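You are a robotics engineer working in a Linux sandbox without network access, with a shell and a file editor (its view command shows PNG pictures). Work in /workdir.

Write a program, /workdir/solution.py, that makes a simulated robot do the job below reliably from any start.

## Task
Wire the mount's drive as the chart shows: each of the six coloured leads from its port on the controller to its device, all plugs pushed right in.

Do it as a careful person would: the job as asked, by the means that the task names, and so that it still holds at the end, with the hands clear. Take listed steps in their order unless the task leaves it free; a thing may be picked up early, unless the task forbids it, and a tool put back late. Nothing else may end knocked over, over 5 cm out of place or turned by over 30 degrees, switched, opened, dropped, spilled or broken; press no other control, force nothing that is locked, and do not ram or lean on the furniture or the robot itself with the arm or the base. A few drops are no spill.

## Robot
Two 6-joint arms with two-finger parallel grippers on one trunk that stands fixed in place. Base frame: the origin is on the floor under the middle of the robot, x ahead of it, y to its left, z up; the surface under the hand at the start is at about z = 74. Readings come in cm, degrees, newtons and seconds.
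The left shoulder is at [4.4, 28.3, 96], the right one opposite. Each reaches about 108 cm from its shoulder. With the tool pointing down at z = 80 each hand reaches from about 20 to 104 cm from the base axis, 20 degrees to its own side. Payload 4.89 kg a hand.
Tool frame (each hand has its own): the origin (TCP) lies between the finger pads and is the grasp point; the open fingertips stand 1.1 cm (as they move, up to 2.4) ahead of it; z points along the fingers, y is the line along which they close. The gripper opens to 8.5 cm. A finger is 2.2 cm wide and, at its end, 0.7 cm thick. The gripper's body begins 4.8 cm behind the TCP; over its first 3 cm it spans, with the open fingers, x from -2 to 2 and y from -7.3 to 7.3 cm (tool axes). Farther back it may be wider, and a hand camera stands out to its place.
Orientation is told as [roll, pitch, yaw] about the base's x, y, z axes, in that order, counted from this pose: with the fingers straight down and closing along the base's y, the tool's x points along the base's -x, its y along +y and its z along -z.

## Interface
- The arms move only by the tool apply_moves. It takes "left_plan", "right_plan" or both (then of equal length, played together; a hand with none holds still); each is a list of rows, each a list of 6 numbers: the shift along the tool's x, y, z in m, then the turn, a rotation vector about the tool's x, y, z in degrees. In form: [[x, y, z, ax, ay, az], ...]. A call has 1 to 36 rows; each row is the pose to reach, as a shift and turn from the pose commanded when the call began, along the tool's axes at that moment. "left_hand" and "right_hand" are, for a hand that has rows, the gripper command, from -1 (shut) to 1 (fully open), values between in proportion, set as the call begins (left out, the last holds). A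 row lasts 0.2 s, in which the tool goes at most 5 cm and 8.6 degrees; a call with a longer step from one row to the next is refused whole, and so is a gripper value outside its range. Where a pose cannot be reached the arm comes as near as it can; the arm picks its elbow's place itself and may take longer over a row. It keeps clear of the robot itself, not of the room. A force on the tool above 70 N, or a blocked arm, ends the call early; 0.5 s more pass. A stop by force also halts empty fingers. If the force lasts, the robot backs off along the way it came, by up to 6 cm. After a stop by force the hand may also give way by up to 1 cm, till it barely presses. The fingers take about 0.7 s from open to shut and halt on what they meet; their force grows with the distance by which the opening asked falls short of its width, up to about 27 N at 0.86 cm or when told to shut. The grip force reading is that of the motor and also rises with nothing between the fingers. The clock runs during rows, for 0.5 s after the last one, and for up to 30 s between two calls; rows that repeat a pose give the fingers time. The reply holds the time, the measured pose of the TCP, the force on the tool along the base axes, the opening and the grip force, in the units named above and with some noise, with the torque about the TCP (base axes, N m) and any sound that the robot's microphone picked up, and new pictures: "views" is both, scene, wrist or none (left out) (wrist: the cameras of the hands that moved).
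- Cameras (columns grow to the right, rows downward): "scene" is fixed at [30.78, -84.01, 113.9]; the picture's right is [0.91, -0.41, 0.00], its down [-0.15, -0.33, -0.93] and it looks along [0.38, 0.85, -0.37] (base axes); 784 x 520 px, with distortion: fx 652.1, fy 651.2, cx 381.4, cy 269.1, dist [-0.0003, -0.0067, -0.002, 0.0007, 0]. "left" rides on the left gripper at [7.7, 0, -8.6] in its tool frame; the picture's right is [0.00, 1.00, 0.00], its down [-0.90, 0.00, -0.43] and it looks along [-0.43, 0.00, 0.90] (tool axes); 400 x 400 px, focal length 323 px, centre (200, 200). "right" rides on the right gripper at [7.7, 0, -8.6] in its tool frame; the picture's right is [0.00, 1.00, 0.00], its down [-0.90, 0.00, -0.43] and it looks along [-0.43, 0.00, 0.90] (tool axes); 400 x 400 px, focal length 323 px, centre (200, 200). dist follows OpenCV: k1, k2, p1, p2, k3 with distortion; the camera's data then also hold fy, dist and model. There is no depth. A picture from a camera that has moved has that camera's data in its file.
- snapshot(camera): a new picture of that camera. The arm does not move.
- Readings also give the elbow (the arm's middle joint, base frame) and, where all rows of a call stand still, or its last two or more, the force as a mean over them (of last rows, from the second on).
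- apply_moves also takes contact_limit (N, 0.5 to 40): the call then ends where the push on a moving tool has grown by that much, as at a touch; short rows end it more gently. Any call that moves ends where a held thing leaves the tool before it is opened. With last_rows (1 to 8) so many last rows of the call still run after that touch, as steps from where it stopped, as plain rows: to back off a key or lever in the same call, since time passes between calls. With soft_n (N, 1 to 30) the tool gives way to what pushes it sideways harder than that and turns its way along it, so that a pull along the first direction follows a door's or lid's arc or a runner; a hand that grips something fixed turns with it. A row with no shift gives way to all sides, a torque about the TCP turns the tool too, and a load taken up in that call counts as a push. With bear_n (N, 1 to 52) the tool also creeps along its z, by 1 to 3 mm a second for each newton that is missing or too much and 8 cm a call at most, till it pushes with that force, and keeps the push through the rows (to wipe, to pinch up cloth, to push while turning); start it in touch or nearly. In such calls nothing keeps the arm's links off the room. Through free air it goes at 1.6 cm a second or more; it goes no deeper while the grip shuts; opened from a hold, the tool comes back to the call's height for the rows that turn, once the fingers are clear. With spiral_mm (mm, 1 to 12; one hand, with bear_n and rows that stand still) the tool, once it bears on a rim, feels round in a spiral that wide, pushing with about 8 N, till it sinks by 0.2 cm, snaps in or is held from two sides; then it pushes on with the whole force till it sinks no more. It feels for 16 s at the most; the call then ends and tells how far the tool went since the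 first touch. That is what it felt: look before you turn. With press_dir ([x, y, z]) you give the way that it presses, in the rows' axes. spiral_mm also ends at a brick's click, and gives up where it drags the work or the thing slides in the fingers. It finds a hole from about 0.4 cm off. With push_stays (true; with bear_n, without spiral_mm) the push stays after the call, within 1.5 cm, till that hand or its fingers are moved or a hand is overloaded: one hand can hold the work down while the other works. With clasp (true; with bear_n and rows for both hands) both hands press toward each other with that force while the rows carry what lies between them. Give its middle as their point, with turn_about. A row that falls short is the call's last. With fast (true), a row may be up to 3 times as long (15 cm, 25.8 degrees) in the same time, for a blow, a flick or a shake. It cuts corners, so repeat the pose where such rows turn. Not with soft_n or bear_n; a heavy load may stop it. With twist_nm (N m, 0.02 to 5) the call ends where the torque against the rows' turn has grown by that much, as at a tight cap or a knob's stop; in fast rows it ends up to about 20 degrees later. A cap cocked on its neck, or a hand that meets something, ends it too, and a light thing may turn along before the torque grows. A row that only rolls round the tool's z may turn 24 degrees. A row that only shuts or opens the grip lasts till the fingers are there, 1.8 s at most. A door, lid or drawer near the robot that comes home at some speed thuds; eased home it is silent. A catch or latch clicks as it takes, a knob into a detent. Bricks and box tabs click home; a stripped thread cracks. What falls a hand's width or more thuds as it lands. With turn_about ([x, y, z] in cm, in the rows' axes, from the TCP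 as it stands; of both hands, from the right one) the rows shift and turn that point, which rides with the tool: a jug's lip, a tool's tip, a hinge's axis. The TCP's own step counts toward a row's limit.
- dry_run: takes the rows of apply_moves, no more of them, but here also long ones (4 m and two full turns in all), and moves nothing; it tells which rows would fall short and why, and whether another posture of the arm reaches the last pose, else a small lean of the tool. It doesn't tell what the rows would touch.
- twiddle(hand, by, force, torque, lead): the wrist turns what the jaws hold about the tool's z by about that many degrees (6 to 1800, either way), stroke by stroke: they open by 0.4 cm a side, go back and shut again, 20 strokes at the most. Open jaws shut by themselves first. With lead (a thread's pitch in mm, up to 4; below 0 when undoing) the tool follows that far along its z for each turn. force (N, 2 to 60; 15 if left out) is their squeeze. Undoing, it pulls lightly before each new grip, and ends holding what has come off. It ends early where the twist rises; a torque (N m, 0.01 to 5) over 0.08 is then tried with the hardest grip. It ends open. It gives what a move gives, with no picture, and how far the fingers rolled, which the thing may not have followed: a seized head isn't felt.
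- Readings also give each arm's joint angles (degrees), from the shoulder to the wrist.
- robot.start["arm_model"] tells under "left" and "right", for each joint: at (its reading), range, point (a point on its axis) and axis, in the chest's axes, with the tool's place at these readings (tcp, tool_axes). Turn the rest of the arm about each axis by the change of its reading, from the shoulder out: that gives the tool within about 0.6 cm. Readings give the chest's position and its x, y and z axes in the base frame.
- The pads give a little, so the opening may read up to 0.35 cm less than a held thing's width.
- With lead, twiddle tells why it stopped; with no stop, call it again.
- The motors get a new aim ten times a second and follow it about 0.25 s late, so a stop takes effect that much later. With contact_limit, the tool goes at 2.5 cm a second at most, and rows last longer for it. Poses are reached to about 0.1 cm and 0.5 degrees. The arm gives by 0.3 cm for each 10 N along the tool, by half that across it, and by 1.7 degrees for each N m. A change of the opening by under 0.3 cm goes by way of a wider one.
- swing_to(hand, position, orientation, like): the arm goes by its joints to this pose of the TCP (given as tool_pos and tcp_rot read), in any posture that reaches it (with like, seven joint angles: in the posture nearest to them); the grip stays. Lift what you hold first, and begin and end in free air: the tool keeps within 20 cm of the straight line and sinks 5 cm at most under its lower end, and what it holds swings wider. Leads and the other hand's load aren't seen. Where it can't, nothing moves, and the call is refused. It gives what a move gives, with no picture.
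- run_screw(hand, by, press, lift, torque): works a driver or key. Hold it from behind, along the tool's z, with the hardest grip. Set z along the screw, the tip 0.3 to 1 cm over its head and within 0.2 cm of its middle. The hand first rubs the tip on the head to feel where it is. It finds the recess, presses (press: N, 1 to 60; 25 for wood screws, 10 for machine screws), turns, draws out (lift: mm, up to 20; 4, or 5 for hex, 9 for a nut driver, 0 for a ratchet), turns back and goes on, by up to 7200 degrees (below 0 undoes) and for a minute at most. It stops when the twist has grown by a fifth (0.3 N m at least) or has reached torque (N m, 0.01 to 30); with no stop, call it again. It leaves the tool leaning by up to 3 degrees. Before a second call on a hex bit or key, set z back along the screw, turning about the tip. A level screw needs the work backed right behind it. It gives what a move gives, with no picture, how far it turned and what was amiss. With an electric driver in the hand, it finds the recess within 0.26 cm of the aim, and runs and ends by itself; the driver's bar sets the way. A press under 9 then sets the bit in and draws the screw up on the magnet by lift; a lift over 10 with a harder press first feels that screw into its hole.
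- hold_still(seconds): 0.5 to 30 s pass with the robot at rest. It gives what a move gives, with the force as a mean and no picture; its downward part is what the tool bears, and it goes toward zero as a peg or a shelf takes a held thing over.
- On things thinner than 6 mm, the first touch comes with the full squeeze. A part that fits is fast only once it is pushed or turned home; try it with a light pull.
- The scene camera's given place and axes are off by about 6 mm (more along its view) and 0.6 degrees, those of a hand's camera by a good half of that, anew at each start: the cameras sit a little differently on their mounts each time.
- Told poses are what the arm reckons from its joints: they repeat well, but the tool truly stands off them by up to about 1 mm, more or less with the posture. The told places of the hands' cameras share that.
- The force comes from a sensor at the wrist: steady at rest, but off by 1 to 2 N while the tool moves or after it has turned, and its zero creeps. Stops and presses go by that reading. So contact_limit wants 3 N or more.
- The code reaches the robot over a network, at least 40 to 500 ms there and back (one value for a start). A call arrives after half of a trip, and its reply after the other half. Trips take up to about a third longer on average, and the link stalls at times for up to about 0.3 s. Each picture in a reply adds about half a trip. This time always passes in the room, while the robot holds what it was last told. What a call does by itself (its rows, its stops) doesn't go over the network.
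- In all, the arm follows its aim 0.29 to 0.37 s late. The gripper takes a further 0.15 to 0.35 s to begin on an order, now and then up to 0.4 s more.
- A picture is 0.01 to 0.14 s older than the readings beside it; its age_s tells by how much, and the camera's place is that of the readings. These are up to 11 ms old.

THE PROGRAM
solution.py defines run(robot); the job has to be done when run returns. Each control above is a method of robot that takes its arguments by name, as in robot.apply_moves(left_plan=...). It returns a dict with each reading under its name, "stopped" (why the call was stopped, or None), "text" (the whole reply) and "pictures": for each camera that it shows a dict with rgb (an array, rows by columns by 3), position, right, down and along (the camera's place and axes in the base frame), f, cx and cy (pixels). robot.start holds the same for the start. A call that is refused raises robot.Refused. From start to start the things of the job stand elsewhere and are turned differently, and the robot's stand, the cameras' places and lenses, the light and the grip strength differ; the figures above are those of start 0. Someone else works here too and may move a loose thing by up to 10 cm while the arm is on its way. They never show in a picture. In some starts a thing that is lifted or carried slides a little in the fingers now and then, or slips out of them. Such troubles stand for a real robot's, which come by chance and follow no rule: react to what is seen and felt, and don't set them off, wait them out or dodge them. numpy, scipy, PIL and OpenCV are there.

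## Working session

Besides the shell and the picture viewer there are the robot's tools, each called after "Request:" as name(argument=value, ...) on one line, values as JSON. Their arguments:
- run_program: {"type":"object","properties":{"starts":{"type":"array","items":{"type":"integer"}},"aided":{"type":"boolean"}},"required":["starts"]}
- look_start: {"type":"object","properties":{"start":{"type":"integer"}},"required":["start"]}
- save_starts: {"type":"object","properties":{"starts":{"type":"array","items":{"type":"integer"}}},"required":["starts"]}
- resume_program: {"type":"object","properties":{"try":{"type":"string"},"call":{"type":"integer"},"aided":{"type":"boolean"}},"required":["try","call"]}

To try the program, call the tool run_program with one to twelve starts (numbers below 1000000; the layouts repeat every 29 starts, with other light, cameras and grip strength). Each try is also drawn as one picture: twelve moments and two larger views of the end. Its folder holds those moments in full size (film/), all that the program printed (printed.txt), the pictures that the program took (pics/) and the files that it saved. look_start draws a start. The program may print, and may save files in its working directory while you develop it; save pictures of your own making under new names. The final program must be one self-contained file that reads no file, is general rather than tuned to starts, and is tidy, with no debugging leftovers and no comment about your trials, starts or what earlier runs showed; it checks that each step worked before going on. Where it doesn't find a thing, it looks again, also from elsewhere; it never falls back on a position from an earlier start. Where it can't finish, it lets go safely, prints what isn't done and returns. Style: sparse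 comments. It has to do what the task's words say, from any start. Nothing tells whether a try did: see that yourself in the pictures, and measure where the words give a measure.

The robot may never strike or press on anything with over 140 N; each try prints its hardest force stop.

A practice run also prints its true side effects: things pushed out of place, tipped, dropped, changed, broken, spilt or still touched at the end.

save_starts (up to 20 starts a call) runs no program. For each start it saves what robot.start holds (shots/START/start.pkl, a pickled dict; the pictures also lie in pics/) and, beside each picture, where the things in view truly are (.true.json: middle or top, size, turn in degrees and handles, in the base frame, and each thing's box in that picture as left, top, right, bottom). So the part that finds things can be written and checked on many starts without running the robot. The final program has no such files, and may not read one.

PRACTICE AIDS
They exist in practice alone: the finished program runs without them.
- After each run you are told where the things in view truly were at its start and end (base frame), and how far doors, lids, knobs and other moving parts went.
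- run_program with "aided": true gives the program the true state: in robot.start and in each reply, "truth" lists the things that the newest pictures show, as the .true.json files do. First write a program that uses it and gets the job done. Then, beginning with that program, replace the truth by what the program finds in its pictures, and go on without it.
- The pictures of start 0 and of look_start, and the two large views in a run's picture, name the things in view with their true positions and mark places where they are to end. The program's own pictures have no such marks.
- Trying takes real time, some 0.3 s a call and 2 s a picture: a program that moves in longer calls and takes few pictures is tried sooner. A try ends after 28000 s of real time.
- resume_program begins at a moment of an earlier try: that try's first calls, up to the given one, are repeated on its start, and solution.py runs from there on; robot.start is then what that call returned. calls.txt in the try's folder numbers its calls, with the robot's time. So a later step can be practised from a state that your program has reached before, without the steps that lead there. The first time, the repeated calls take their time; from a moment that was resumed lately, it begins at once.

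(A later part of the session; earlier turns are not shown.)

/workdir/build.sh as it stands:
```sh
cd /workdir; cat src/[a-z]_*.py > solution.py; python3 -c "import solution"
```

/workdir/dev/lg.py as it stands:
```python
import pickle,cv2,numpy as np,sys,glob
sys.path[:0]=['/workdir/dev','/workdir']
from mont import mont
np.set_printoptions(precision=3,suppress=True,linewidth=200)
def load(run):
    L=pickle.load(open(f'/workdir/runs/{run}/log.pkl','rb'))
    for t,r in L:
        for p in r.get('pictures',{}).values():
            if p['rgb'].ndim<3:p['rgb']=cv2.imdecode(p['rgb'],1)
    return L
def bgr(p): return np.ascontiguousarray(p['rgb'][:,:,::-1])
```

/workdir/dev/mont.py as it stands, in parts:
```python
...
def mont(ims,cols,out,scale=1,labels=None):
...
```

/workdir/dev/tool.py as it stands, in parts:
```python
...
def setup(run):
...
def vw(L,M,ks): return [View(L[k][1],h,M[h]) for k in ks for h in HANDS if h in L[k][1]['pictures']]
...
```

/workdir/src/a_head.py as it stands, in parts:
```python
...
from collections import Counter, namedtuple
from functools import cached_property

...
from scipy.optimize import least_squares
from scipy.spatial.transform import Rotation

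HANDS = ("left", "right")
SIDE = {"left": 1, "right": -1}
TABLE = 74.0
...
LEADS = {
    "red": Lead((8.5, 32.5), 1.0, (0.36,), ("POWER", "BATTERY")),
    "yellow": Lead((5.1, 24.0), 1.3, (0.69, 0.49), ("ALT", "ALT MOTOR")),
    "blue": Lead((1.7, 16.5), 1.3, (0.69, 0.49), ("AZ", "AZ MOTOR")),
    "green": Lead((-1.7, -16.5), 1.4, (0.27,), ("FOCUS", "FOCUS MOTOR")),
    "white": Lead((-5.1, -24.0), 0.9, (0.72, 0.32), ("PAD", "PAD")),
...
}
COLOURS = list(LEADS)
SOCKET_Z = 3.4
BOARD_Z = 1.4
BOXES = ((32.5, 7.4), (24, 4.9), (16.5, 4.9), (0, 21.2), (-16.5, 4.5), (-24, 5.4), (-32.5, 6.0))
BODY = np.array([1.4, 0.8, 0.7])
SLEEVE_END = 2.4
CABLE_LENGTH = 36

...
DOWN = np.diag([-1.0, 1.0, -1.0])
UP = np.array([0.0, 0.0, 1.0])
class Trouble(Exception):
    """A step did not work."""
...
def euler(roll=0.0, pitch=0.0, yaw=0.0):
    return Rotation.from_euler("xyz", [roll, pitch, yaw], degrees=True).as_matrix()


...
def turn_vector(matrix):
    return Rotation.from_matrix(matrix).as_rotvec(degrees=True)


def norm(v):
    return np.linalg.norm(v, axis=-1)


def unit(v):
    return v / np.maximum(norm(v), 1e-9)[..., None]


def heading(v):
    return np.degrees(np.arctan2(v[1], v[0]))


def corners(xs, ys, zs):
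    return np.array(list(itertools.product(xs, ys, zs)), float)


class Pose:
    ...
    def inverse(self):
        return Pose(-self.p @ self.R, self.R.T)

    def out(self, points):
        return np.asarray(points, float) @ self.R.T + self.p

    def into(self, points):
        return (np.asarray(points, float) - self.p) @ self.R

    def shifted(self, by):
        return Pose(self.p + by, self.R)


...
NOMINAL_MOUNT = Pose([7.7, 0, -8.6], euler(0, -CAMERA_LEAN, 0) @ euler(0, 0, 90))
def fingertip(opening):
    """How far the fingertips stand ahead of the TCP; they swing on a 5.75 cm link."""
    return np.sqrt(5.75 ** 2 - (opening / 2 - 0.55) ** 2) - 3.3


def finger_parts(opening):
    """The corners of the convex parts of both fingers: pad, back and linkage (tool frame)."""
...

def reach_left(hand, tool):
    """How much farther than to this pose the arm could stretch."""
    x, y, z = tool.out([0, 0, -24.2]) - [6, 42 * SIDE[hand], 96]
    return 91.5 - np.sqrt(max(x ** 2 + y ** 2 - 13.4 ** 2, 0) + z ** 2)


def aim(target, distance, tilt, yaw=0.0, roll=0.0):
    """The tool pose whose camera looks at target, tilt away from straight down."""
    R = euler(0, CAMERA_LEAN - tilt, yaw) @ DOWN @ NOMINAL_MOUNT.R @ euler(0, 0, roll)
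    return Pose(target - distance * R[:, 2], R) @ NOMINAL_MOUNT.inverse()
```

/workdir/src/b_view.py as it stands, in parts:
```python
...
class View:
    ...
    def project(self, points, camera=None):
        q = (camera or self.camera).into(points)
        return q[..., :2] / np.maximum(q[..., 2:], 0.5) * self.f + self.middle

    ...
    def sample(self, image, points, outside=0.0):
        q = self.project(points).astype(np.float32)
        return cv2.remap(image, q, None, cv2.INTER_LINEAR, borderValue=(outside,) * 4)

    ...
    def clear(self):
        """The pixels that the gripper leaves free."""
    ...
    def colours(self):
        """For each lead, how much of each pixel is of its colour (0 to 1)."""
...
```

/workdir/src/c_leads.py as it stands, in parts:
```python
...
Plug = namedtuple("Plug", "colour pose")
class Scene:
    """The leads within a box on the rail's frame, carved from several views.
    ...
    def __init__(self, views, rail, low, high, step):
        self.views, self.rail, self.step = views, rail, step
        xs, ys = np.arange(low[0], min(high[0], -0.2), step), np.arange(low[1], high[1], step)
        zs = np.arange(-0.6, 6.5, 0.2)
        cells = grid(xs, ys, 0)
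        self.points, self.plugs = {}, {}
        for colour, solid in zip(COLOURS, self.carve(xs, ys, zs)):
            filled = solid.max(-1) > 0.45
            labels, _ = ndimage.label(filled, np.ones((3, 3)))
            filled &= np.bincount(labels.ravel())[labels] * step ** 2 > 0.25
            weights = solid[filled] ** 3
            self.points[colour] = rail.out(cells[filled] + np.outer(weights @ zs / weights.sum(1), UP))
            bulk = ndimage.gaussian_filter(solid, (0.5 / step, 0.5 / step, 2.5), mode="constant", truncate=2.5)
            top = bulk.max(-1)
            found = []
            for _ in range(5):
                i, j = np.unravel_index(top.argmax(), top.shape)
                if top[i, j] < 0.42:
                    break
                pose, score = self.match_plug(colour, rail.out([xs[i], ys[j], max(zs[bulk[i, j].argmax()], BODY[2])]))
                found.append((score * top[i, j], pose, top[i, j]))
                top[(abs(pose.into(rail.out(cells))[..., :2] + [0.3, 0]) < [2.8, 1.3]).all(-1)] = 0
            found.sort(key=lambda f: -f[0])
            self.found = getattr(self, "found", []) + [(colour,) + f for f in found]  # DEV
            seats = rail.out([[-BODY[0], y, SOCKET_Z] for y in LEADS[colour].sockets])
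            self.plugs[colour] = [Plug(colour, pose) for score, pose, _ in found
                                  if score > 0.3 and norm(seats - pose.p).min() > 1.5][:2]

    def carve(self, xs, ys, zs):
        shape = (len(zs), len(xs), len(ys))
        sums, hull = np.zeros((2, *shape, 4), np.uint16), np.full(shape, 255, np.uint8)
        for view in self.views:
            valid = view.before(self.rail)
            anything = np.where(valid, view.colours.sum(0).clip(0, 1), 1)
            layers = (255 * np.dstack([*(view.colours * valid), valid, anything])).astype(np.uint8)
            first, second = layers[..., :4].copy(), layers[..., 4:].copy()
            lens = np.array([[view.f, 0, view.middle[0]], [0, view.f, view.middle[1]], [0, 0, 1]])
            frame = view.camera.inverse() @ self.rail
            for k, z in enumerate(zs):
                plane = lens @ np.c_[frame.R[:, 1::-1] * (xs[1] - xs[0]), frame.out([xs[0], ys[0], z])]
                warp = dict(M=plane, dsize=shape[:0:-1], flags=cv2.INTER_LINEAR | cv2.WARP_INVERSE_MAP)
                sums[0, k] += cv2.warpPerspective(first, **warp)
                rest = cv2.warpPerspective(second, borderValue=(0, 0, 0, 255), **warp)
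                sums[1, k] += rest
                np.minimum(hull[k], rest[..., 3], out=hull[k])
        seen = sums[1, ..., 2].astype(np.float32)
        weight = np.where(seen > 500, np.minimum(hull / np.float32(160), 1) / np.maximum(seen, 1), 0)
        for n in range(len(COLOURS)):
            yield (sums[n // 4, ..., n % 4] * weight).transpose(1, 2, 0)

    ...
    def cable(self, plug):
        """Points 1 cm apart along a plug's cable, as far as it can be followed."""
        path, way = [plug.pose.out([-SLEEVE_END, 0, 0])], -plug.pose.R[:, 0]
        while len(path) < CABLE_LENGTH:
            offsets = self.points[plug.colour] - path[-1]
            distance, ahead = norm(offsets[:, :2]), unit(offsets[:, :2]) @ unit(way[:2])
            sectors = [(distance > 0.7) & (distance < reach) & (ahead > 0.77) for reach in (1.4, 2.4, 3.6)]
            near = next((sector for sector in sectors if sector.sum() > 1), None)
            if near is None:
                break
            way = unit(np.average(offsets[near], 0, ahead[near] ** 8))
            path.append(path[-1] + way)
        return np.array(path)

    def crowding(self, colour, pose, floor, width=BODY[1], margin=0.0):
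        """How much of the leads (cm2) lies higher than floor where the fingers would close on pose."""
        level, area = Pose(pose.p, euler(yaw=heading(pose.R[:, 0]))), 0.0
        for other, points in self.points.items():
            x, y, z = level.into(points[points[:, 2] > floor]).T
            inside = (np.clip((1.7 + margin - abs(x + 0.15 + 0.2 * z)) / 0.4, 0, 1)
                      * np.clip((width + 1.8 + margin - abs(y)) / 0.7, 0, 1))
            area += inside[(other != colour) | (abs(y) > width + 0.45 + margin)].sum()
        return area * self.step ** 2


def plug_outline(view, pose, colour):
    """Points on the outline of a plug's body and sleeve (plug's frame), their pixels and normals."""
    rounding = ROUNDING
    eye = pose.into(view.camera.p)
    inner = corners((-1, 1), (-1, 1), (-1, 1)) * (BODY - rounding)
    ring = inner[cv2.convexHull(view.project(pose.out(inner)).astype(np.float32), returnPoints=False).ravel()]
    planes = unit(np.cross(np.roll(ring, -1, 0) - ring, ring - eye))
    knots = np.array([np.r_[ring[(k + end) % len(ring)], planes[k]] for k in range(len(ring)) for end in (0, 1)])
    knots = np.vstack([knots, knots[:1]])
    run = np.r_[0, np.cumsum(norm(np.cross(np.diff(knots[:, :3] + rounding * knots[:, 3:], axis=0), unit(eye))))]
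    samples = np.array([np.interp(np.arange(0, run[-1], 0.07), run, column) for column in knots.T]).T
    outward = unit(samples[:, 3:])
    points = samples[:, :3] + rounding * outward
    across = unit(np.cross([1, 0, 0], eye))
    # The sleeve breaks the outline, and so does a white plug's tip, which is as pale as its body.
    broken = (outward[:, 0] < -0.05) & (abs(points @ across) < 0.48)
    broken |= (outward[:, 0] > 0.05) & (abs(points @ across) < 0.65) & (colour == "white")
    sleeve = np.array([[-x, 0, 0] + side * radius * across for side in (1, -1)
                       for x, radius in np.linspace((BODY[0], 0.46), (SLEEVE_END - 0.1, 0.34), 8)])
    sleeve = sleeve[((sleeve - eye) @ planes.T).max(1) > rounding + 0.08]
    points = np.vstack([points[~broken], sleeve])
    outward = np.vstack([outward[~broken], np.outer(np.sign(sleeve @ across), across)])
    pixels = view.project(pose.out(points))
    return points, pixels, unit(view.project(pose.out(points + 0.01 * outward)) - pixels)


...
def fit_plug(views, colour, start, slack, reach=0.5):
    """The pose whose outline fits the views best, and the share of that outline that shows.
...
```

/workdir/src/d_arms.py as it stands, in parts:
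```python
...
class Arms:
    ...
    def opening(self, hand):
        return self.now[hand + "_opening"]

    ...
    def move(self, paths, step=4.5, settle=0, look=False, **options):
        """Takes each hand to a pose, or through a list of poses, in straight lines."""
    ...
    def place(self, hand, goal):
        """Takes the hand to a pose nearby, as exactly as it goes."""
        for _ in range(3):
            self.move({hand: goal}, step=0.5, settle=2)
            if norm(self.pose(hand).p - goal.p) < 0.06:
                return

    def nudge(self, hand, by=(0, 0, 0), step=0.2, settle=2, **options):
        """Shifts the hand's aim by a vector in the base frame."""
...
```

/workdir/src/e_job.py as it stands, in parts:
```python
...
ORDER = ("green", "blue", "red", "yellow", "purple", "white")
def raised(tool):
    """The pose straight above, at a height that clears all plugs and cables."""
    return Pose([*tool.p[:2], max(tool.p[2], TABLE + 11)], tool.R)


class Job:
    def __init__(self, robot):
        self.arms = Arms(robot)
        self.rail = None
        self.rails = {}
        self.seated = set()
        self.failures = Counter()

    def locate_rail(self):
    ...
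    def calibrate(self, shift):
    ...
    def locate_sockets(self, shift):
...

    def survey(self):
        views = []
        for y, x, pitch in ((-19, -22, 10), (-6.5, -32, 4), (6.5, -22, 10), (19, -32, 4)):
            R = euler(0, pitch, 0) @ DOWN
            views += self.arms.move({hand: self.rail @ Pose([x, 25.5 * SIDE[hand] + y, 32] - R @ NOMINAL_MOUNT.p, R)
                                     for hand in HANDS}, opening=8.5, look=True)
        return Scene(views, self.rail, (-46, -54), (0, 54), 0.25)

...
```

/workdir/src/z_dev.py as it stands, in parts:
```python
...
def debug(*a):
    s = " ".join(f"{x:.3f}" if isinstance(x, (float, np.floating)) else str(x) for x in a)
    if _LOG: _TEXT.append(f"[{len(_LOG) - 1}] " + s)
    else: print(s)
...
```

View /workdir/v/a.png

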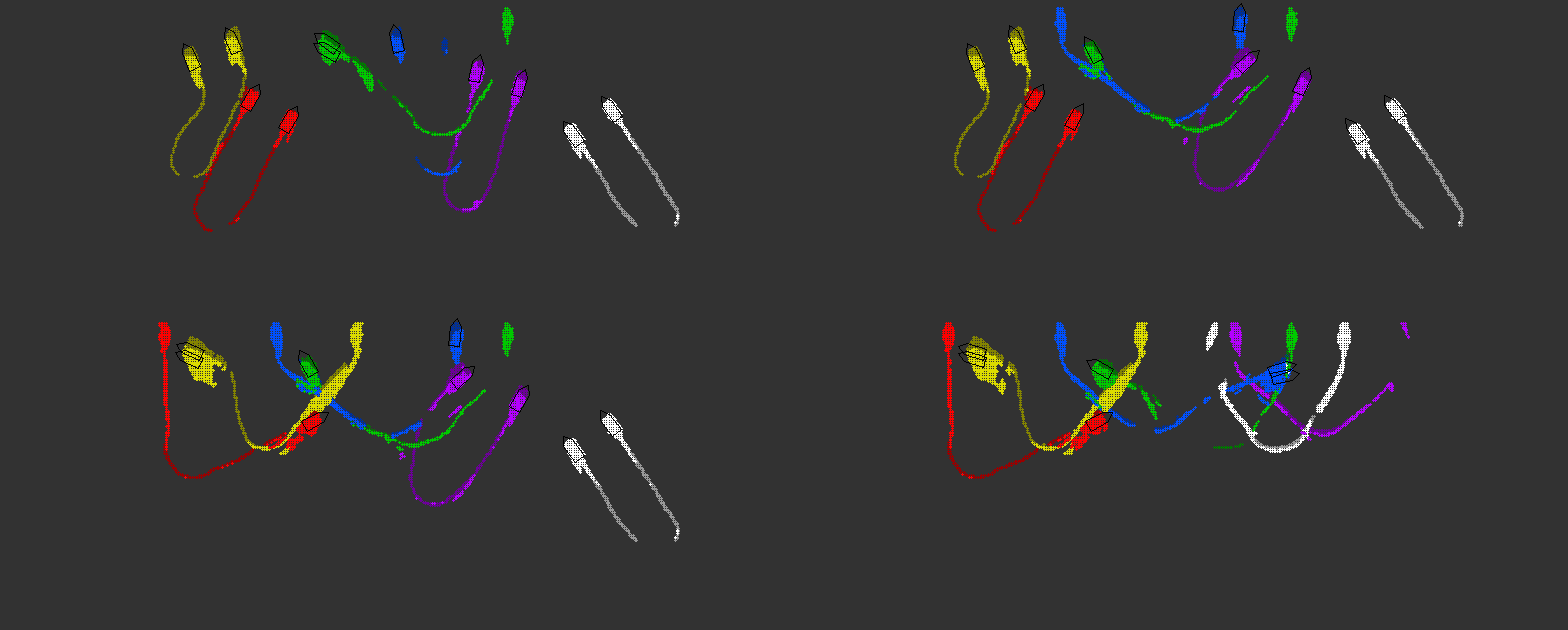

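View /workdir/v/b.png

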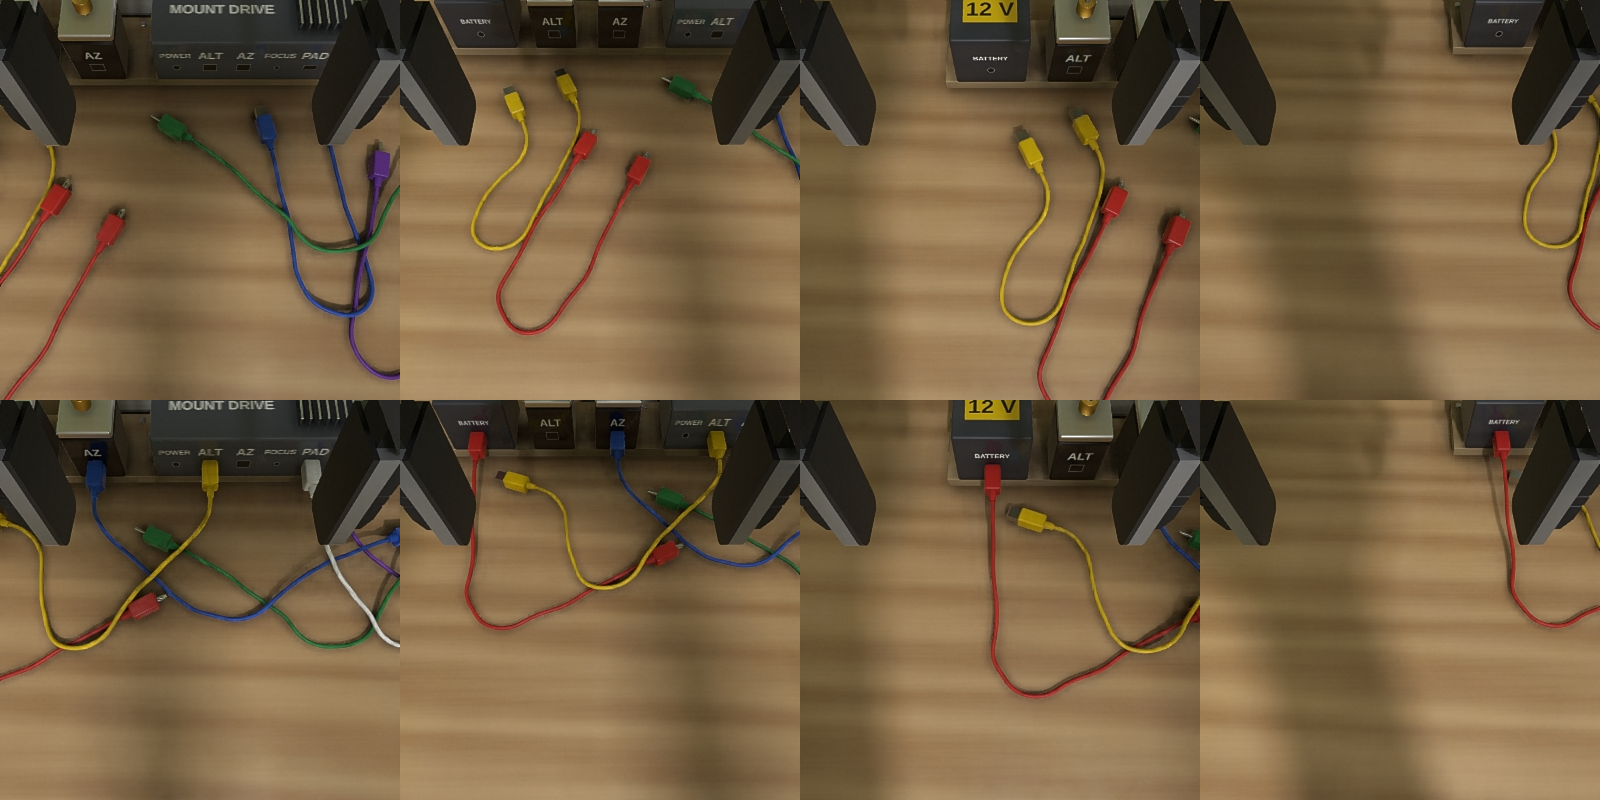

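```bash
cd /workdir/dev && cat > pics.py <<'E'
from tool import *
run=sys.argv[1];L=load(run)
ims=[];lab=[]
for a in sys.argv[2:]:
    ks=range(int(a.split('-')[0]),int(a.split('-')[-1])+1)
    for k in ks:
        for c,p in L[k][1]['pictures'].items():
            im=(255*(bgr(p)/255)**.75).astype(np.uint8)
            ims.append(im if c=='scene' else im[::-1,::-1].copy());lab.append(f"{k} {L[k][0].split('/')[-1]} {c[0]}")
mont(ims,4 if len(ims)!=5 and len(ims)<17 else 5,'../v/a.png',1 if len(ims)<13 else .8,lab)
E
python3 pics.py 008_start0 261-267 275-281
```

```text
(no output)
```

View /workdir/v/a.png

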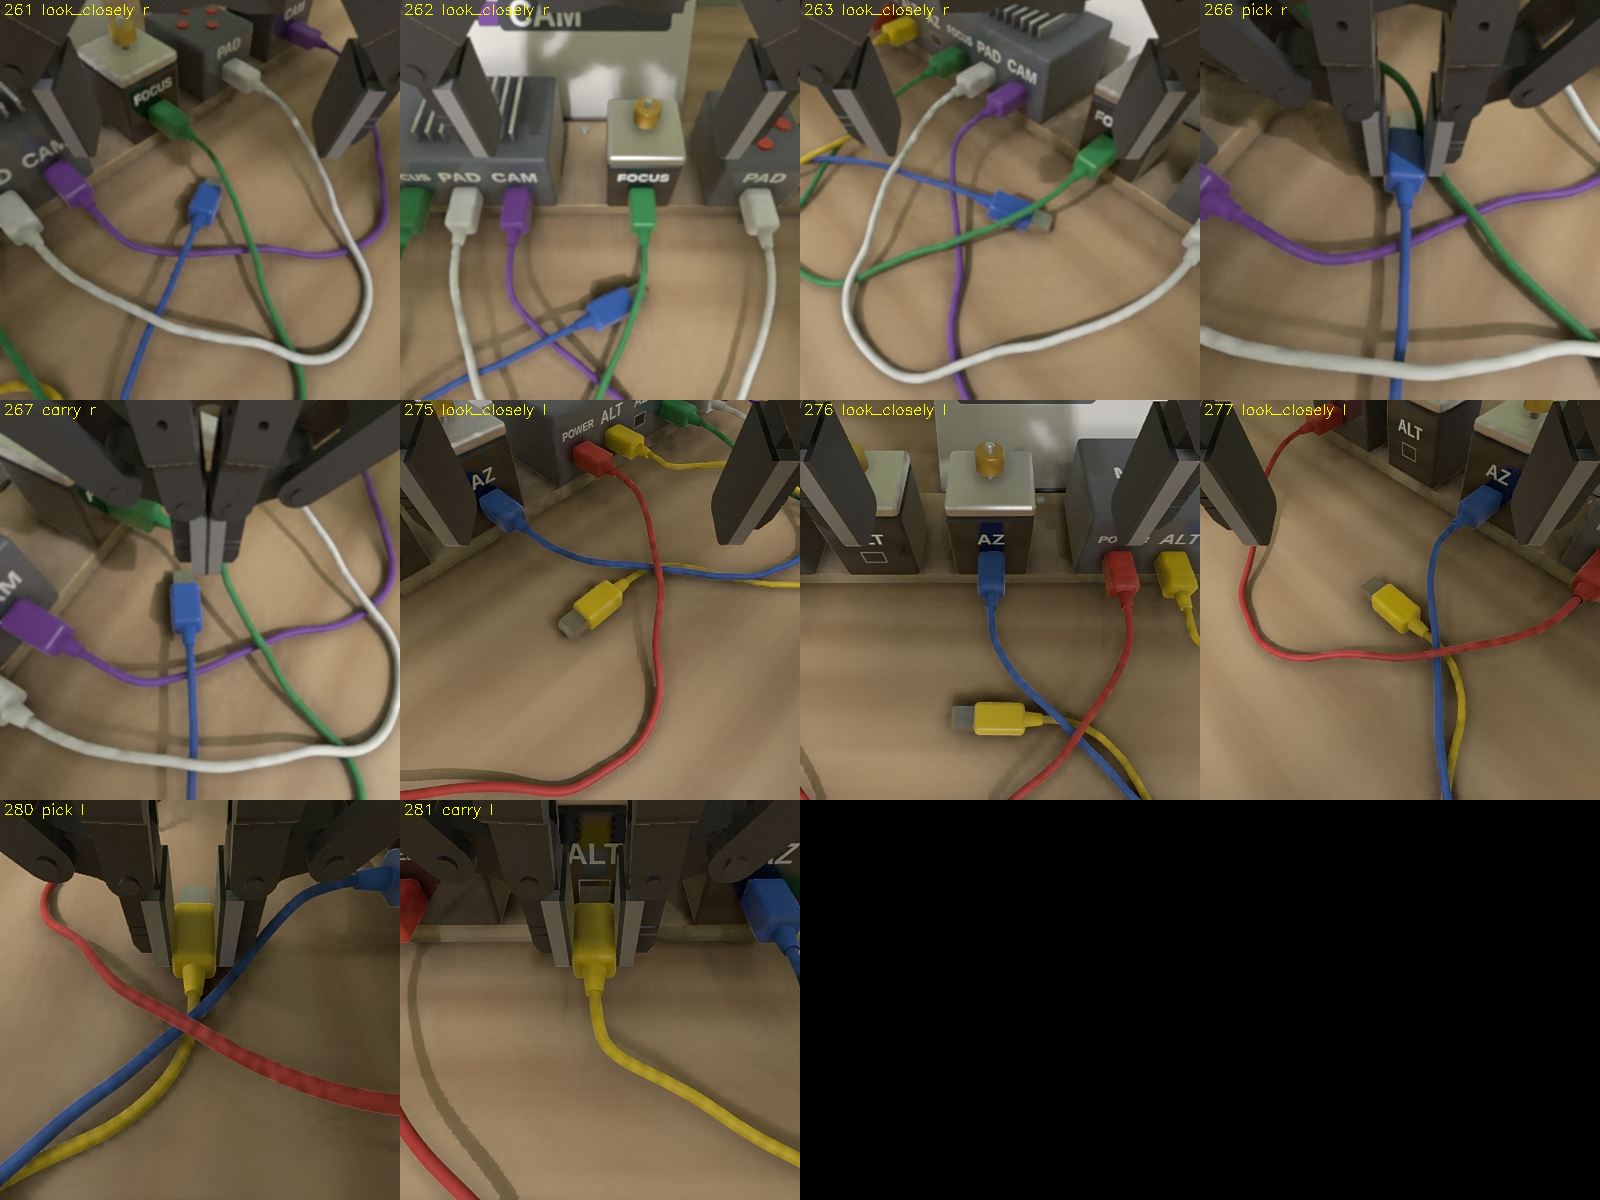

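```bash
cd /workdir && python3 - <<'E'
s=open('src/c_leads.py').read()
i=s.index("            seats = rail.out");j=s.index("    def carve")
s=s[:i]+'''            self.plugs[colour] = [Plug(colour, pose) for score, pose, _ in found if score > 0.3]

'''+s[j:]
i=s.index("    def crowding");j=s.index("def plug_outline")
s=s[:i]+'''    def crowding(self, colour, pose, floor, width):
        """How much of the leads (cm2) lies higher than floor where the fingers would close on a
        plug or cable of this half width."""
        level, area = Pose(pose.p, euler(yaw=heading(pose.R[:, 0]))), 0.0
        for other, points in self.points.items():
            x, y, z = level.into(points[points[:, 2] > floor]).T
            inside = (np.clip((1.7 - abs(x + 0.15 + 0.2 * z)) / 0.4, 0, 1)
                      * np.clip((width + 1.8 - abs(y)) / 0.7, 0, 1))
            area += inside[(other != colour) | (abs(y) > width + 0.3 + 2 * self.step)].sum()
        return area * self.step ** 2

    def room(self, colour, places):
        """How far each place is from the other leads, seen from above."""
        others = np.vstack([points for other, points in self.points.items() if other != colour])
        return KDTree(others[:, :2]).query(np.asarray(places)[..., :2])[0]


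def dragged(chain, shifts):
    """Where a chain of points comes to lie when its first two are drawn along by each shift."""
    links = norm(np.diff(chain, axis=0))
    chains = np.tile(chain, (len(shifts), 1, 1))
    for _ in range(12):
        chains[:, :2] += shifts[:, None] / 12
        for k in range(2, len(chain)):
            chains[:, k] = chains[:, k - 1] + links[k - 1] * unit(chains[:, k] - chains[:, k - 1])
    return chains


'''+s[j:]
open('src/c_leads.py','w').write(s)
s=open('src/a_head.py').read()
s=s.replace("from scipy.spatial.transform","from scipy.spatial import KDTree\nfrom scipy.spatial.transform").replace("import cached_property","import cached_property, lru_cache")
s=s.replace("COLOURS = list(LEADS)\n","COLOURS = list(LEADS)\nSOCKETS = {y: colour for colour, lead in LEADS.items() for y in lead.sockets}\n")
s=s.replace('''def reach_left''','''@lru_cache
def gripper_points(opening):
    """Points spread over the fingers, the gripper's body and its camera (tool frame)."""
    parts = finger_parts(opening) + [corners((-4, 10), (-4, 4), (-6.5, -14))]
    return np.vstack([np.linspace(a, b, 6) for part in parts for a, b in itertools.combinations(part, 2)])


def reach_left''')
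open('src/a_head.py','w').write(s)

s=open('src/e_job.py').read()
i=s.index("    def survey")
s=s[:i].replace("        self.failures = Counter()\n","        self.failures, self.hauls = Counter(), Counter()\n        self.chance = np.random.default_rng(0)\n")+'''    def survey(self, wide):
        """The leads as they lie now; a wide survey also takes in the table's near side and ends."""
        stands = [(19.5, y, *((-17, 33, 11) if k % 2 else (-30, 29, -5))) for k, y in enumerate(np.linspace(-16, 16, 6))]
        if wide:
            stands += [(28, y, *((-24, 32, 12) if k % 3 == 0 else (-40, 32, 8))) for k, y in enumerate(np.linspace(24, -24, 7))]
        views = []
        for spread, y, x, z, pitch in stands:
            R = euler(0, pitch, 0) @ DOWN
            views += self.arms.move({hand: self.rail @ Pose([x, spread * SIDE[hand] + y, z] - R @ NOMINAL_MOUNT.p, R)
                                     for hand in HANDS}, opening=8.5, look=True)
        for y in list(self.seated):
            body = self.rail.out([[[-BODY[0], y, SOCKET_Z]]])
            shares = [v.sample(v.colours[COLOURS.index(SOCKETS[y])], body).item()
                      for v in views if v.sample(v.clear.astype(np.float32), body).item() > 0.9]
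            if shares and np.mean(shares) < 0.4:
                debug("gone", y, shares)
                self.seated.remove(y)
        return Scene(views, self.rail, (-50, -64) if wide else (-36, -50), (0, 64 if wide else 50), 0.25)

    def inspect(self):
        """Looks along all sockets and notes which hold their plug right in."""
        views = []
        for y in (15, 9, 3, -3, -9, -15):
            views += self.arms.move({hand: self.rail @ aim(np.array([0, 19 * SIDE[hand] + y, SOCKET_Z]), 21, 34)
                                     for hand in HANDS}, opening=8.5, look=True)
        self.seated = set()
        for y, colour in SOCKETS.items():
            hand = HANDS[y < 0]
            seat = self.seat(hand, y)
            near = [v for v in views if v.hand == hand and abs(seat.into(v.camera.p)[1]) < 9]
            pose, support = fit_plug(near, colour, seat, (0.5, 0.05, 0.03, 0, 1, 1), 0.3)
            debug("inspect", colour, y, seat.into(pose.p), support)
            if support > 0.55 and seat.into(pose.p)[0] > -0.25:
                self.seated.add(y)

    def park(self, *hands):
        self.arms.move({hand: [raised(self.arms.pose(hand)), Pose([52, 48 * SIDE[hand], 100], DOWN)] for hand in hands})

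    def work_with(self, hand):
        self.park(HANDS[hand == "left"])

    def seat(self, hand, y):
        return self.rails[hand] @ Pose([-BODY[0], y, SOCKET_Z])

    def in_socket(self, plug, y):
        x, across, z = self.rail.into(plug.pose.p) - [-BODY[0], y, SOCKET_Z]
        return x > -1.6 and abs(across) < 1 and abs(z) < 1.3

    def can_take(self, hand, tool, opening):
        """Whether the hand reaches the pose and is clear of the rail and the plugs in it there."""
        x, y, z = self.rail.into(tool.out(gripper_points(opening))).T
        on_plug = (x > -3.8) & (abs(y[:, None] - list(self.seated)) < 0.8).any(1)
        height = np.select([x > 1, x > -0.2, on_plug, x > -1.2], [10.5, 7.8, SOCKET_Z + 0.7, BOARD_Z + 0.1], -1)
        yaw = heading(-tool.R[:, 0]) + 20 * SIDE[hand]
        return reach_left(hand, tool) > 1 and abs(yaw) < 150 and not ((z < height) & (abs(y) < 40)).any()

    def grip_for(self, hand, scene, plug):
        """The best tool pose for taking a plug, and how crowded the fingers' places are."""
        tool = grip_on(plug.pose)
        lowest = tool.out(finger_parts(1.6)[0])[:, 2].min()
        best = None, np.inf
        for floor, penalty in ((TABLE + 0.15, 0), (TABLE + 0.5, 0.15)):
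            higher = tool.shifted(UP * max(floor - lowest, 0))
            limit = max(floor, lowest)
            cost = penalty + scene.crowding(plug.colour, plug.pose, limit if limit > TABLE + 0.45 else 0, BODY[1])
            if cost < best[1] and self.can_take(hand, higher, 2.4):
                best = higher, cost
        return best

    def hand_for(self, *places):
        return max(HANDS, key=lambda hand: min(reach_left(hand, Pose(p, DOWN)) for p in places))

    def pairs(self, scene, colour):
        """A lead's loose plugs, each with the socket that it is to go in."""
        sockets = LEADS[colour].sockets
        free = sorted(set(sockets) - self.seated, reverse=True)
        plugs = [plug for plug in scene.plugs[colour]
                 if not any(self.in_socket(plug, y) for y in self.seated)][:len(free)]
        for plug, y in itertools.product(plugs, free):
            if self.in_socket(plug, y):
                return [(plug, y)]

        # The left leg of the lead's U goes to the left socket, so that no loop forms.
        def side(plug):
            return plug.pose.into(scene.points[colour].mean(0))[1]
        if len(plugs) == 1 and side(plugs[0]) > 0:
            free.reverse()
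        return list(zip(sorted(plugs, key=side), free))

    def choose(self, scene):
        """The plug to do next and its socket."""
        options = []
        for rank, colour in enumerate(ORDER):
            sockets = LEADS[colour].sockets
            for plug, y in self.pairs(scene, colour):
                hand = self.hand_for(plug.pose.p, self.rail.out([-BODY[0], y, SOCKET_Z]))
                crowding = self.grip_for(hand, scene, plug)[1]
                outward = (y - self.rail.into(plug.pose.p)[1]) * np.sign(y - np.mean(sockets))
                cost = (np.clip(crowding - 0.3, 0, 1) + 0.1 * rank - 2 * len(self.seated & set(sockets))
                        - 0.004 * outward + (0.25 + 0.1 * self.chance.random()) * self.failures[colour])
                options.append((cost, plug, y, crowding))
        debug("options", "; ".join(f"{p.colour} {self.rail.into(p.pose.p).round(1)} {heading(p.pose.R[:, 0]):.0f} >{y} c{c:.2f}" for _, p, y, c in sorted(options, key=lambda o: o[0])))
        return min(options, key=lambda option: option[0])[1:3] if options else None

    def look_closely(self, hand, place):
        yaw = heading(self.rail.R[:, 0])
        above = Pose(place + [4.4, 0, 11.5], euler(0, -5, yaw) @ DOWN)
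        poses = aim(place, 22, 45, yaw), aim(place, 20, 35, yaw - 45), above, aim(place, 20, 35, yaw + 45)
        views = [self.arms.move({hand: pose}, opening=8.5, look=True)[0] for pose in poses]
        middle = self.rails[hand].into(place)
        return Scene(views, self.rails[hand], middle - 7, middle + 7, 0.15)

    def measure(self, scene, plug):
        """A plug's exact pose, from a close look."""
        starts = [p.pose for p in scene.plugs[plug.colour] if norm(p.pose.p - plug.pose.p) < 1.5] or [plug.pose]
        fits = [fit_plug(scene.views, plug.colour, starts[0] @ Pose([0, 0, 0], euler(roll)), (0.5, 0.5, 0.5, 25, 20, 15))
                for roll in (0, 90)]
        debug("measure", plug.colour, *[f"{self.rail.into(p.p)} {Rotation.from_matrix(p.R).as_euler('xyz', degrees=True).round(1)} {q:.2f}" for p, q in fits])
        pose, support = max(fits, key=lambda fit: fit[1])
        if support < 0.45:
            raise Trouble(f"the {plug.colour} plug does not show where it was")
        if pose.p[2] < TABLE + 0.88 and abs(pose.R[2, 0]) < 0.07:
            pose = Pose([*pose.p[:2], scene.rail.p[2] + BODY[2]], euler(yaw=heading(pose.R[:, 0])))
        return Plug(plug.colour, pose)

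    def lower_onto(self, hand, tool, opening):
        """Brings the fingers down round something."""
        self.arms.move({hand: [raised(tool), tool.shifted(4 * UP)]}, opening=opening, settle=1)
        self.arms.move({hand: tool}, step=0.5, settle=1, contact_limit=6)
        if norm(self.arms.pose(hand).p - tool.p) > 0.3:
            self.rise(hand)
            raise Trouble("the fingers met something on their way down")

    def rise(self, hand, **options):
        return self.arms.move({hand: raised(self.arms.pose(hand))}, step=2, **options)

    def let_go(self, hand, **options):
        self.arms.nudge(hand, opening=max(2.3, self.arms.opening(hand) + 0.6))
        return self.rise(hand, **options)

    def held_now(self, view, colour, held, slack=(0.15, 0.05, 0.25, 0, 5, 2)):
        """The plug's pose in the hand, corrected if the view shows that it has slid."""
        seen, support = fit_plug([view], colour, view.tool @ held, slack, 0.6)
        seen = between_pads(view.tool.inverse() @ seen)
        slide = norm(view.project(seen.p, view.mount) - view.project(held.p, view.mount))
        debug("held", self.arms.opening(view.hand), held.p, held.into(seen.p), turn_vector(held.R.T @ seen.R)[1], slide, support)
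        if support < 0.35:
            raise Trouble(f"the {colour} plug does not sit well in the fingers")
        return seen if slide > 2.5 else held

    def pick(self, hand, plug, tool):
        """Takes a plug and gives its pose in the hand."""
        self.lower_onto(hand, tool, 2.4)
        view, = self.arms.nudge(hand, opening=0, look=True)
        try:
            if not 1.28 < self.arms.opening(hand) < 1.66:
                raise Trouble(f"the {plug.colour} plug was not gripped squarely")
            return self.held_now(view, plug.colour, between_pads(view.tool.inverse() @ plug.pose))
        except Trouble:
            self.let_go(hand)
            raise

    def carry(self, hand, goal):
        start = self.arms.pose(hand)
        view, = self.arms.move({hand: [raised(start), raised(goal), goal]}, step=2.5, contact_limit=8, look=True)
        if self.arms.opening(hand) < 1.2:
            raise Trouble("the plug slipped out of the fingers")
        if norm(self.arms.pose(hand).p - goal.p) > 0.5:
            raise Trouble("the lead caught on its way")
        return view

    def push(self, hand, held, seat, tip):
        """Pushes the plug along the socket's axis; gives whether it snapped home and the gap left."""
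        ahead, rest = seat.R[:, 0], self.arms.force(hand)
        snapped = False
        for step in [0.6] + [0.3] * 12:
            self.arms.nudge(hand, step * ahead)
            gap = -seat.into(self.arms.pose(hand).out(held.p))[0]
            force = (rest - self.arms.force(hand)) @ ahead
            snapped |= "snap" in str(self.arms.now.get("heard"))
            if force > (12 if snapped else 8 if gap > tip - 0.3 else 22) or gap < -0.5:
                break
        debug("push", snapped, gap - tip * (not snapped), rest - self.arms.force(hand))
        for _ in range(2):
            load = self.arms.force(hand) - rest
            if norm(load) > 3:
                self.arms.nudge(hand, 0.033 * load)
        return snapped, gap

    def plug_in(self, hand, colour, y, held):
        seat, tip = self.seat(hand, y), LEADS[colour].tip

        def tool(gap, dy=0.0, dz=0.0):
            return seat @ Pose([-gap, dy, dz]) @ held.inverse()

        view = self.carry(hand, tool(tip + 1))
        for dy, dz in ((0, 0), (0, 0.17), (0, -0.17), (0, 0.34), (0, -0.34), (0.15, 0), (-0.15, 0)):
            held = self.held_now(view, colour, held)
            self.arms.place(hand, tool(tip + 0.35, dy, dz))
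            snapped, gap = self.push(hand, held, seat, tip)
            if snapped or gap < tip - 0.6:
                return snapped
            view, = self.arms.nudge(hand, -0.9 * seat.R[:, 0], look=True)
        raise Trouble(f"the {colour} plug did not go in")

    def set_down(self, hand, scene, colour, y, held, roll=0):
        """Lays the plug on a free spot before its socket."""
        if self.arms.opening(hand) > 0.2:
            inward = np.sign(np.mean(LEADS[colour].sockets) - y)
            spots = self.rail.out(corners(range(-20, -7), y + inward * np.arange(-2, 10), (BODY[2] + 0.2,)))
            score = np.minimum(scene.room(colour, spots), 3.5) - 0.05 * norm(spots - self.arms.pose(hand).p)
            tool = Pose(spots[score.argmax()], self.rail.R @ euler(roll)) @ held.inverse()
            tool = tool.shifted(UP * max(TABLE + 0.3 - tool.out(gripper_points(2.4))[:, 2].min(), 0))
            self.arms.move({hand: [raised(self.arms.pose(hand)), raised(tool), tool]}, step=2.5, contact_limit=8)
        self.let_go(hand)

    def haul(self, scene, colour, path):
        """Draws a lead by its cable so that the plug at the head of path comes to lie free."""
        self.hauls[colour] += 1
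        anchors = [self.rail.out([-3.8, y, 0]) for y in self.seated if SOCKETS[y] == colour]
        pulls = np.array(list(itertools.product((-80, -40, 0, 40, 80), (4, 7, 10, 14))))
        options = []
        for k in range(2, len(path) - 1):
            way = unit((path[k + 1] - path[k - 1]) * [1, 1, 0])
            level = Pose(path[k], euler(yaw=(heading(way) + 90) % 180 - 90))
            tool = Pose([*path[k, :2], max(path[k, 2] - 0.7, TABLE + 0.05) + fingertip(1)], level.R @ DOWN)
            crowding = scene.crowding(colour, level, 0, 0.5)
            shifts = np.array([length * euler(yaw=angle) @ way for angle, length in pulls])
            chain = np.vstack([path[k:0:-3], path[0], path[0] + SLEEVE_END * unit(path[0] - path[1])])
            for (angle, length), shift, ends in zip(pulls, shifts, dragged(chain, shifts)):
                goal = tool.shifted(shift)
                x, y, _ = self.rail.into(goal.p)
                if not (-36 < x < -6 and abs(y) < 42) or any(norm(goal.p - a) > CABLE_LENGTH - k - 4 for a in anchors):
                    continue
                plug = Pose([*ends[-1, :2], TABLE + BODY[2]], euler(yaw=heading(ends[-1] - ends[-2])))
                cost = (3 * crowding + max(self.rail.into(plug.p)[0] + 8, 0) + 0.05 * (k + length) + 0.004 * abs(angle)
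                        + 0.03 * max(abs(heading(plug.R[:, 0])) - 80, 0) + 0.3 * (self.hauls[colour] - 1) * self.chance.random())
                options.append([cost, tool, goal, plug.p, k])
        if options:
            for option, room in zip(options, scene.room(colour, [option[3] for option in options])):
                option[0] += max(3.5 - room, 0)
        for cost, tool, goal, end, k in sorted(options, key=lambda option: option[0]):
            hand = self.hand_for(tool.p, goal.p)
            if self.can_take(hand, tool, 1.8) and self.can_take(hand, goal, 1.8):
                break
        else:
            raise Trouble(f"the {colour} lead cannot be drawn free")
        debug("haul", colour, cost, k, len(path), self.rail.into([tool.p, goal.p, end]).round(1).tolist())
        self.work_with(hand)
        self.lower_onto(hand, tool, 1.8)
        self.arms.nudge(hand, opening=0, look=True)  # DEV look
        debug("cable", self.arms.opening(hand))
        if 0.12 < self.arms.opening(hand) < 0.65:
            self.arms.move({hand: [tool.shifted(2.5 * UP), goal.shifted(2.5 * UP), goal.shifted(0.4 * UP)]},
                           step=2, contact_limit=8, look=True)  # DEV look
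        self.let_go(hand)

    def connect(self, survey, plug, y):
        colour = plug.colour
        hand = self.hand_for(plug.pose.p, self.rail.out([-BODY[0], y, SOCKET_Z]))
        seat = self.seat(hand, y)
        self.work_with(hand)
        scene = self.look_closely(hand, plug.pose.p)
        plug = self.measure(scene, plug)
        if self.in_socket(plug, y):
            held = self.pick(hand, plug, grip_on(plug.pose))
            snapped, _ = self.push(hand, held, seat, np.inf)
        else:
            tool, crowding = self.grip_for(hand, scene, plug)
            debug("crowding", crowding)
            if crowding > 0.5 * (1 + self.hauls[colour]):
                return self.free(Scene(survey.views + scene.views, self.rail, (-40, -54), (0, 54), 0.25), plug)
            held = self.pick(hand, plug, tool)
            if len(LEADS[colour].rim) == 2 and self.arms.opening(hand) < 1.48:
                self.set_down(hand, survey, colour, y, held, 55 * (-1) ** self.failures[colour])
                raise Trouble(f"the {colour} plug lay on its side")
            try:
                snapped = self.plug_in(hand, colour, y, held)
            except Trouble:
                self.set_down(hand, survey, colour, y, held)
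                raise
        pose, support = fit_plug(self.let_go(hand, look=True), colour, seat, (0.5, 0.1, 0, 0, 0, 2), 0.3)
        debug("seated", colour, y, seat.into(pose.p), support)
        if support < 0.5 or seat.into(pose.p)[0] < (-0.3 if snapped else -0.15):
            raise Trouble(f"the {colour} plug is not right in")
        self.seated.add(y)
        self.failures[colour] = self.hauls[colour] = 0

    def free(self, scene, plug):
        self.haul(scene, plug.colour, scene.cable(plug))

    def uncover(self, scene, colour):
        """Draws out a lead whose loose plug does not show, following its cable from the other end."""
        ends = [Plug(colour, self.seat("left", y)) for y in self.seated if SOCKETS[y] == colour]
        if not ends:
            raise Trouble(f"the {colour} lead was not found")
        self.haul(scene, colour, scene.cable(ends[0])[::-1])

    def wire(self):
        for _ in range(ROUNDS):
            if len(self.seated) == len(SOCKETS):
                self.inspect()
                if len(self.seated) == len(SOCKETS):
                    return
            scene = self.survey(False)
            missing = [c for y, c in SOCKETS.items() if y not in self.seated and not self.pairs(scene, c)]
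            if missing:
                debug("missing", missing)
                scene = self.survey(True)
            choice = self.choose(scene)
            colour = choice[0].colour if choice else missing[0]
            try:
                if not choice:
                    self.uncover(scene, colour)
                elif self.failures[colour] >= 2 * (self.hauls[colour] + 1) and not self.in_socket(*choice):
                    self.free(scene, choice[0])
                else:
                    self.connect(scene, *choice)
            except Trouble as trouble:
                debug("TROUBLE", trouble)
                self.failures[colour] += 1


def run(robot):
    job = Job(robot)
    job.locate_rail()
    job.calibrate(0)
    job.locate_sockets(0)
    job.wire()
    print(len(job.seated))
    job.park(*HANDS)
'''
s=s.replace('''class Job:''','''def grip_on(plug):
    """The tool pose for holding a plug; the hand leans back to stay clear of the boxes."""
    forward = plug.R[:, 0]
    R = euler(0, np.clip(-np.degrees(np.arcsin(forward[2])), -25, 25) - 12, heading(forward)) @ DOWN
    return Pose(plug.p - 0.15 * forward - 2.1 * R[:, 2], R)


def between_pads(plug):
    """A plug's pose in the tool frame once the pads have centred and squared it."""
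    forward = unit(plug.R[:, 0] * [1, 0, 1])
    return Pose(plug.p * [1, 0, 1], np.c_[forward, [0, 1, 0], np.cross(forward, [0, 1, 0])])


class Job:''').replace("ORDER = ","ROUNDS = 26\nORDER = ")
open('src/e_job.py','w').write(s)
E
sh build.sh; cd dev; cat >> tool.py <<'E'
class FakeArms:
    def __getattr__(s,n):
        if n=='opening': return lambda h:0.4
        if n=='pose': return lambda h:s.last
        def f(*a,**k):
            if n=='move':
                p=list(a[0].values())[0];s.last=p[-1] if isinstance(p,list) else p
        return f
    last=Pose([50,0,100],DOWN)
def fakejob(L,RL,seated=()):
    class R: start=L[0][1];Refused=KeyError
    j=Job(R);j.rails=RL;j.rail=RL['left'];j.seated=set(seated);j.arms=FakeArms();return j
E
python3 - <<'E'
from tool import *
L,M,RL=setup('008_start0')
j=fakejob(L,RL,set(SOCKETS)-{1.7,24})
sc=Scene(vw(L,M,range(256,264)),j.rail,(-40,-54),(0,54),.25)
p,y=j.choose(sc)
for c in('blue','yellow'):
    t0=time.time();j.free(sc,j.pairs(sc,c)[0][0]);print(time.time()-t0)
    j.uncover(sc,c)
j.set_down('left',sc,'blue',1.7,grip_on(Pose([0,0,0])).inverse(),55)
j.seated=set();print(j.can_take('left',Pose([60,0,80],DOWN),2.4))
E
```

```text
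options blue [ -7.1 -14.4   1.4] -66 >1.7 c0.47; yellow [-9.2 16.4  0.8] 84 >24.0 c2.65
haul blue 2.854 8 36 [[-11.5, -5.2, 3.7], [-16.2, 3.6, 3.7], [-11.5, -5.6, 0.7]]
cable 0.400
0.11002683639526367
haul blue 1.791 6 36 [[-11.8, -4.7, 3.6], [-21.1, -1.2, 3.6], [-14.9, -6.2, 0.7]]
cable 0.400
Traceback (most recent call last):
  File "<stdin>", line 7, in <module>
  File "/workdir/solution.py", line 1005, in free
    self.haul(scene, plug.colour, scene.cable(plug))
    ~~~~~~~~~^^^^^^^^^^^^^^^^^^^^^^^^^^^^^^^^^^^^^^^
  File "/workdir/solution.py", line 962, in haul
    raise Trouble(f"the {colour} lead cannot be drawn free")
solution.Trouble: the yellow lead cannot be drawn free
```

```bash
cd /workdir; wc -l src/*; cd dev; python3 - <<'E'
from tool import *
L,M,RL=setup('008_start0')
j=fakejob(L,RL,set(SOCKETS)-{1.7,24})
sc=Scene(vw(L,M,range(256,264)),j.rail,(-40,-54),(0,54),.25)
for c in('blue','yellow'):
    print(j.rail.into(sc.cable(j.pairs(sc,c)[0][0])).round(1).T)
j.set_down('left',sc,'blue',1.7,grip_on(Pose([0,0,0])).inverse(),55)
j.seated=set();print(j.can_take('left',Pose([60,0,80],DOWN),2.4))
E
```

```text
  139 src/a_head.py
  250 src/b_view.py
  191 src/c_leads.py
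   70 src/d_arms.py
  396 src/e_job.py
   35 src/z_dev.py
 1081 total
[[ -8.   -8.5  -9.   -9.5  -9.9 -10.2 -10.6 -11.1 -11.5 -12.  -12.5 -13.  -13.7 -14.2 -14.8 -15.4 -15.8 -16.1 -16.  -15.7 -15.4 -15.  -14.7 -14.2 -13.6 -12.9 -12.2 -11.5 -10.8 -10.2  -9.7  -9.   -8.3  -7.7  -6.9  -6.1]
 [-12.2 -11.4 -10.6  -9.7  -8.8  -7.9  -7.   -6.1  -5.2  -4.3  -3.5  -2.7  -1.9  -1.2  -0.4   0.4   1.3   2.3   3.3   4.    5.    5.9   6.9   7.7   8.5   9.2   9.9  10.6  11.2  12.   12.8  13.5  14.2  14.9  15.5  16. ]
 [  1.4   1.8   2.    2.1   2.    1.8   2.    2.1   1.9   1.9   1.6   1.4   1.5   1.1   0.8   0.7   0.7   0.7   0.6   0.    0.2   0.3   0.3   0.5   0.7   0.8   0.9   1.1   1.4   1.7   2.    2.1   2.2   2.5   2.7   3.1]]
[[-9.5]
 [14.1]
 [ 0.8]]
True
```

```bash
cd /workdir; sed -i 's/CABLE_LENGTH = 36/CABLE_LENGTH = 38/' src/a_head.py; sed -i 's/while len(path) < CABLE_LENGTH:/while len(path) < CABLE_LENGTH - 2:/' src/c_leads.py; sed -i 's/CABLE_LENGTH - k - 4/CABLE_LENGTH - k - 5/' src/e_job.py; sh build.sh
```

```text
(no output)
```

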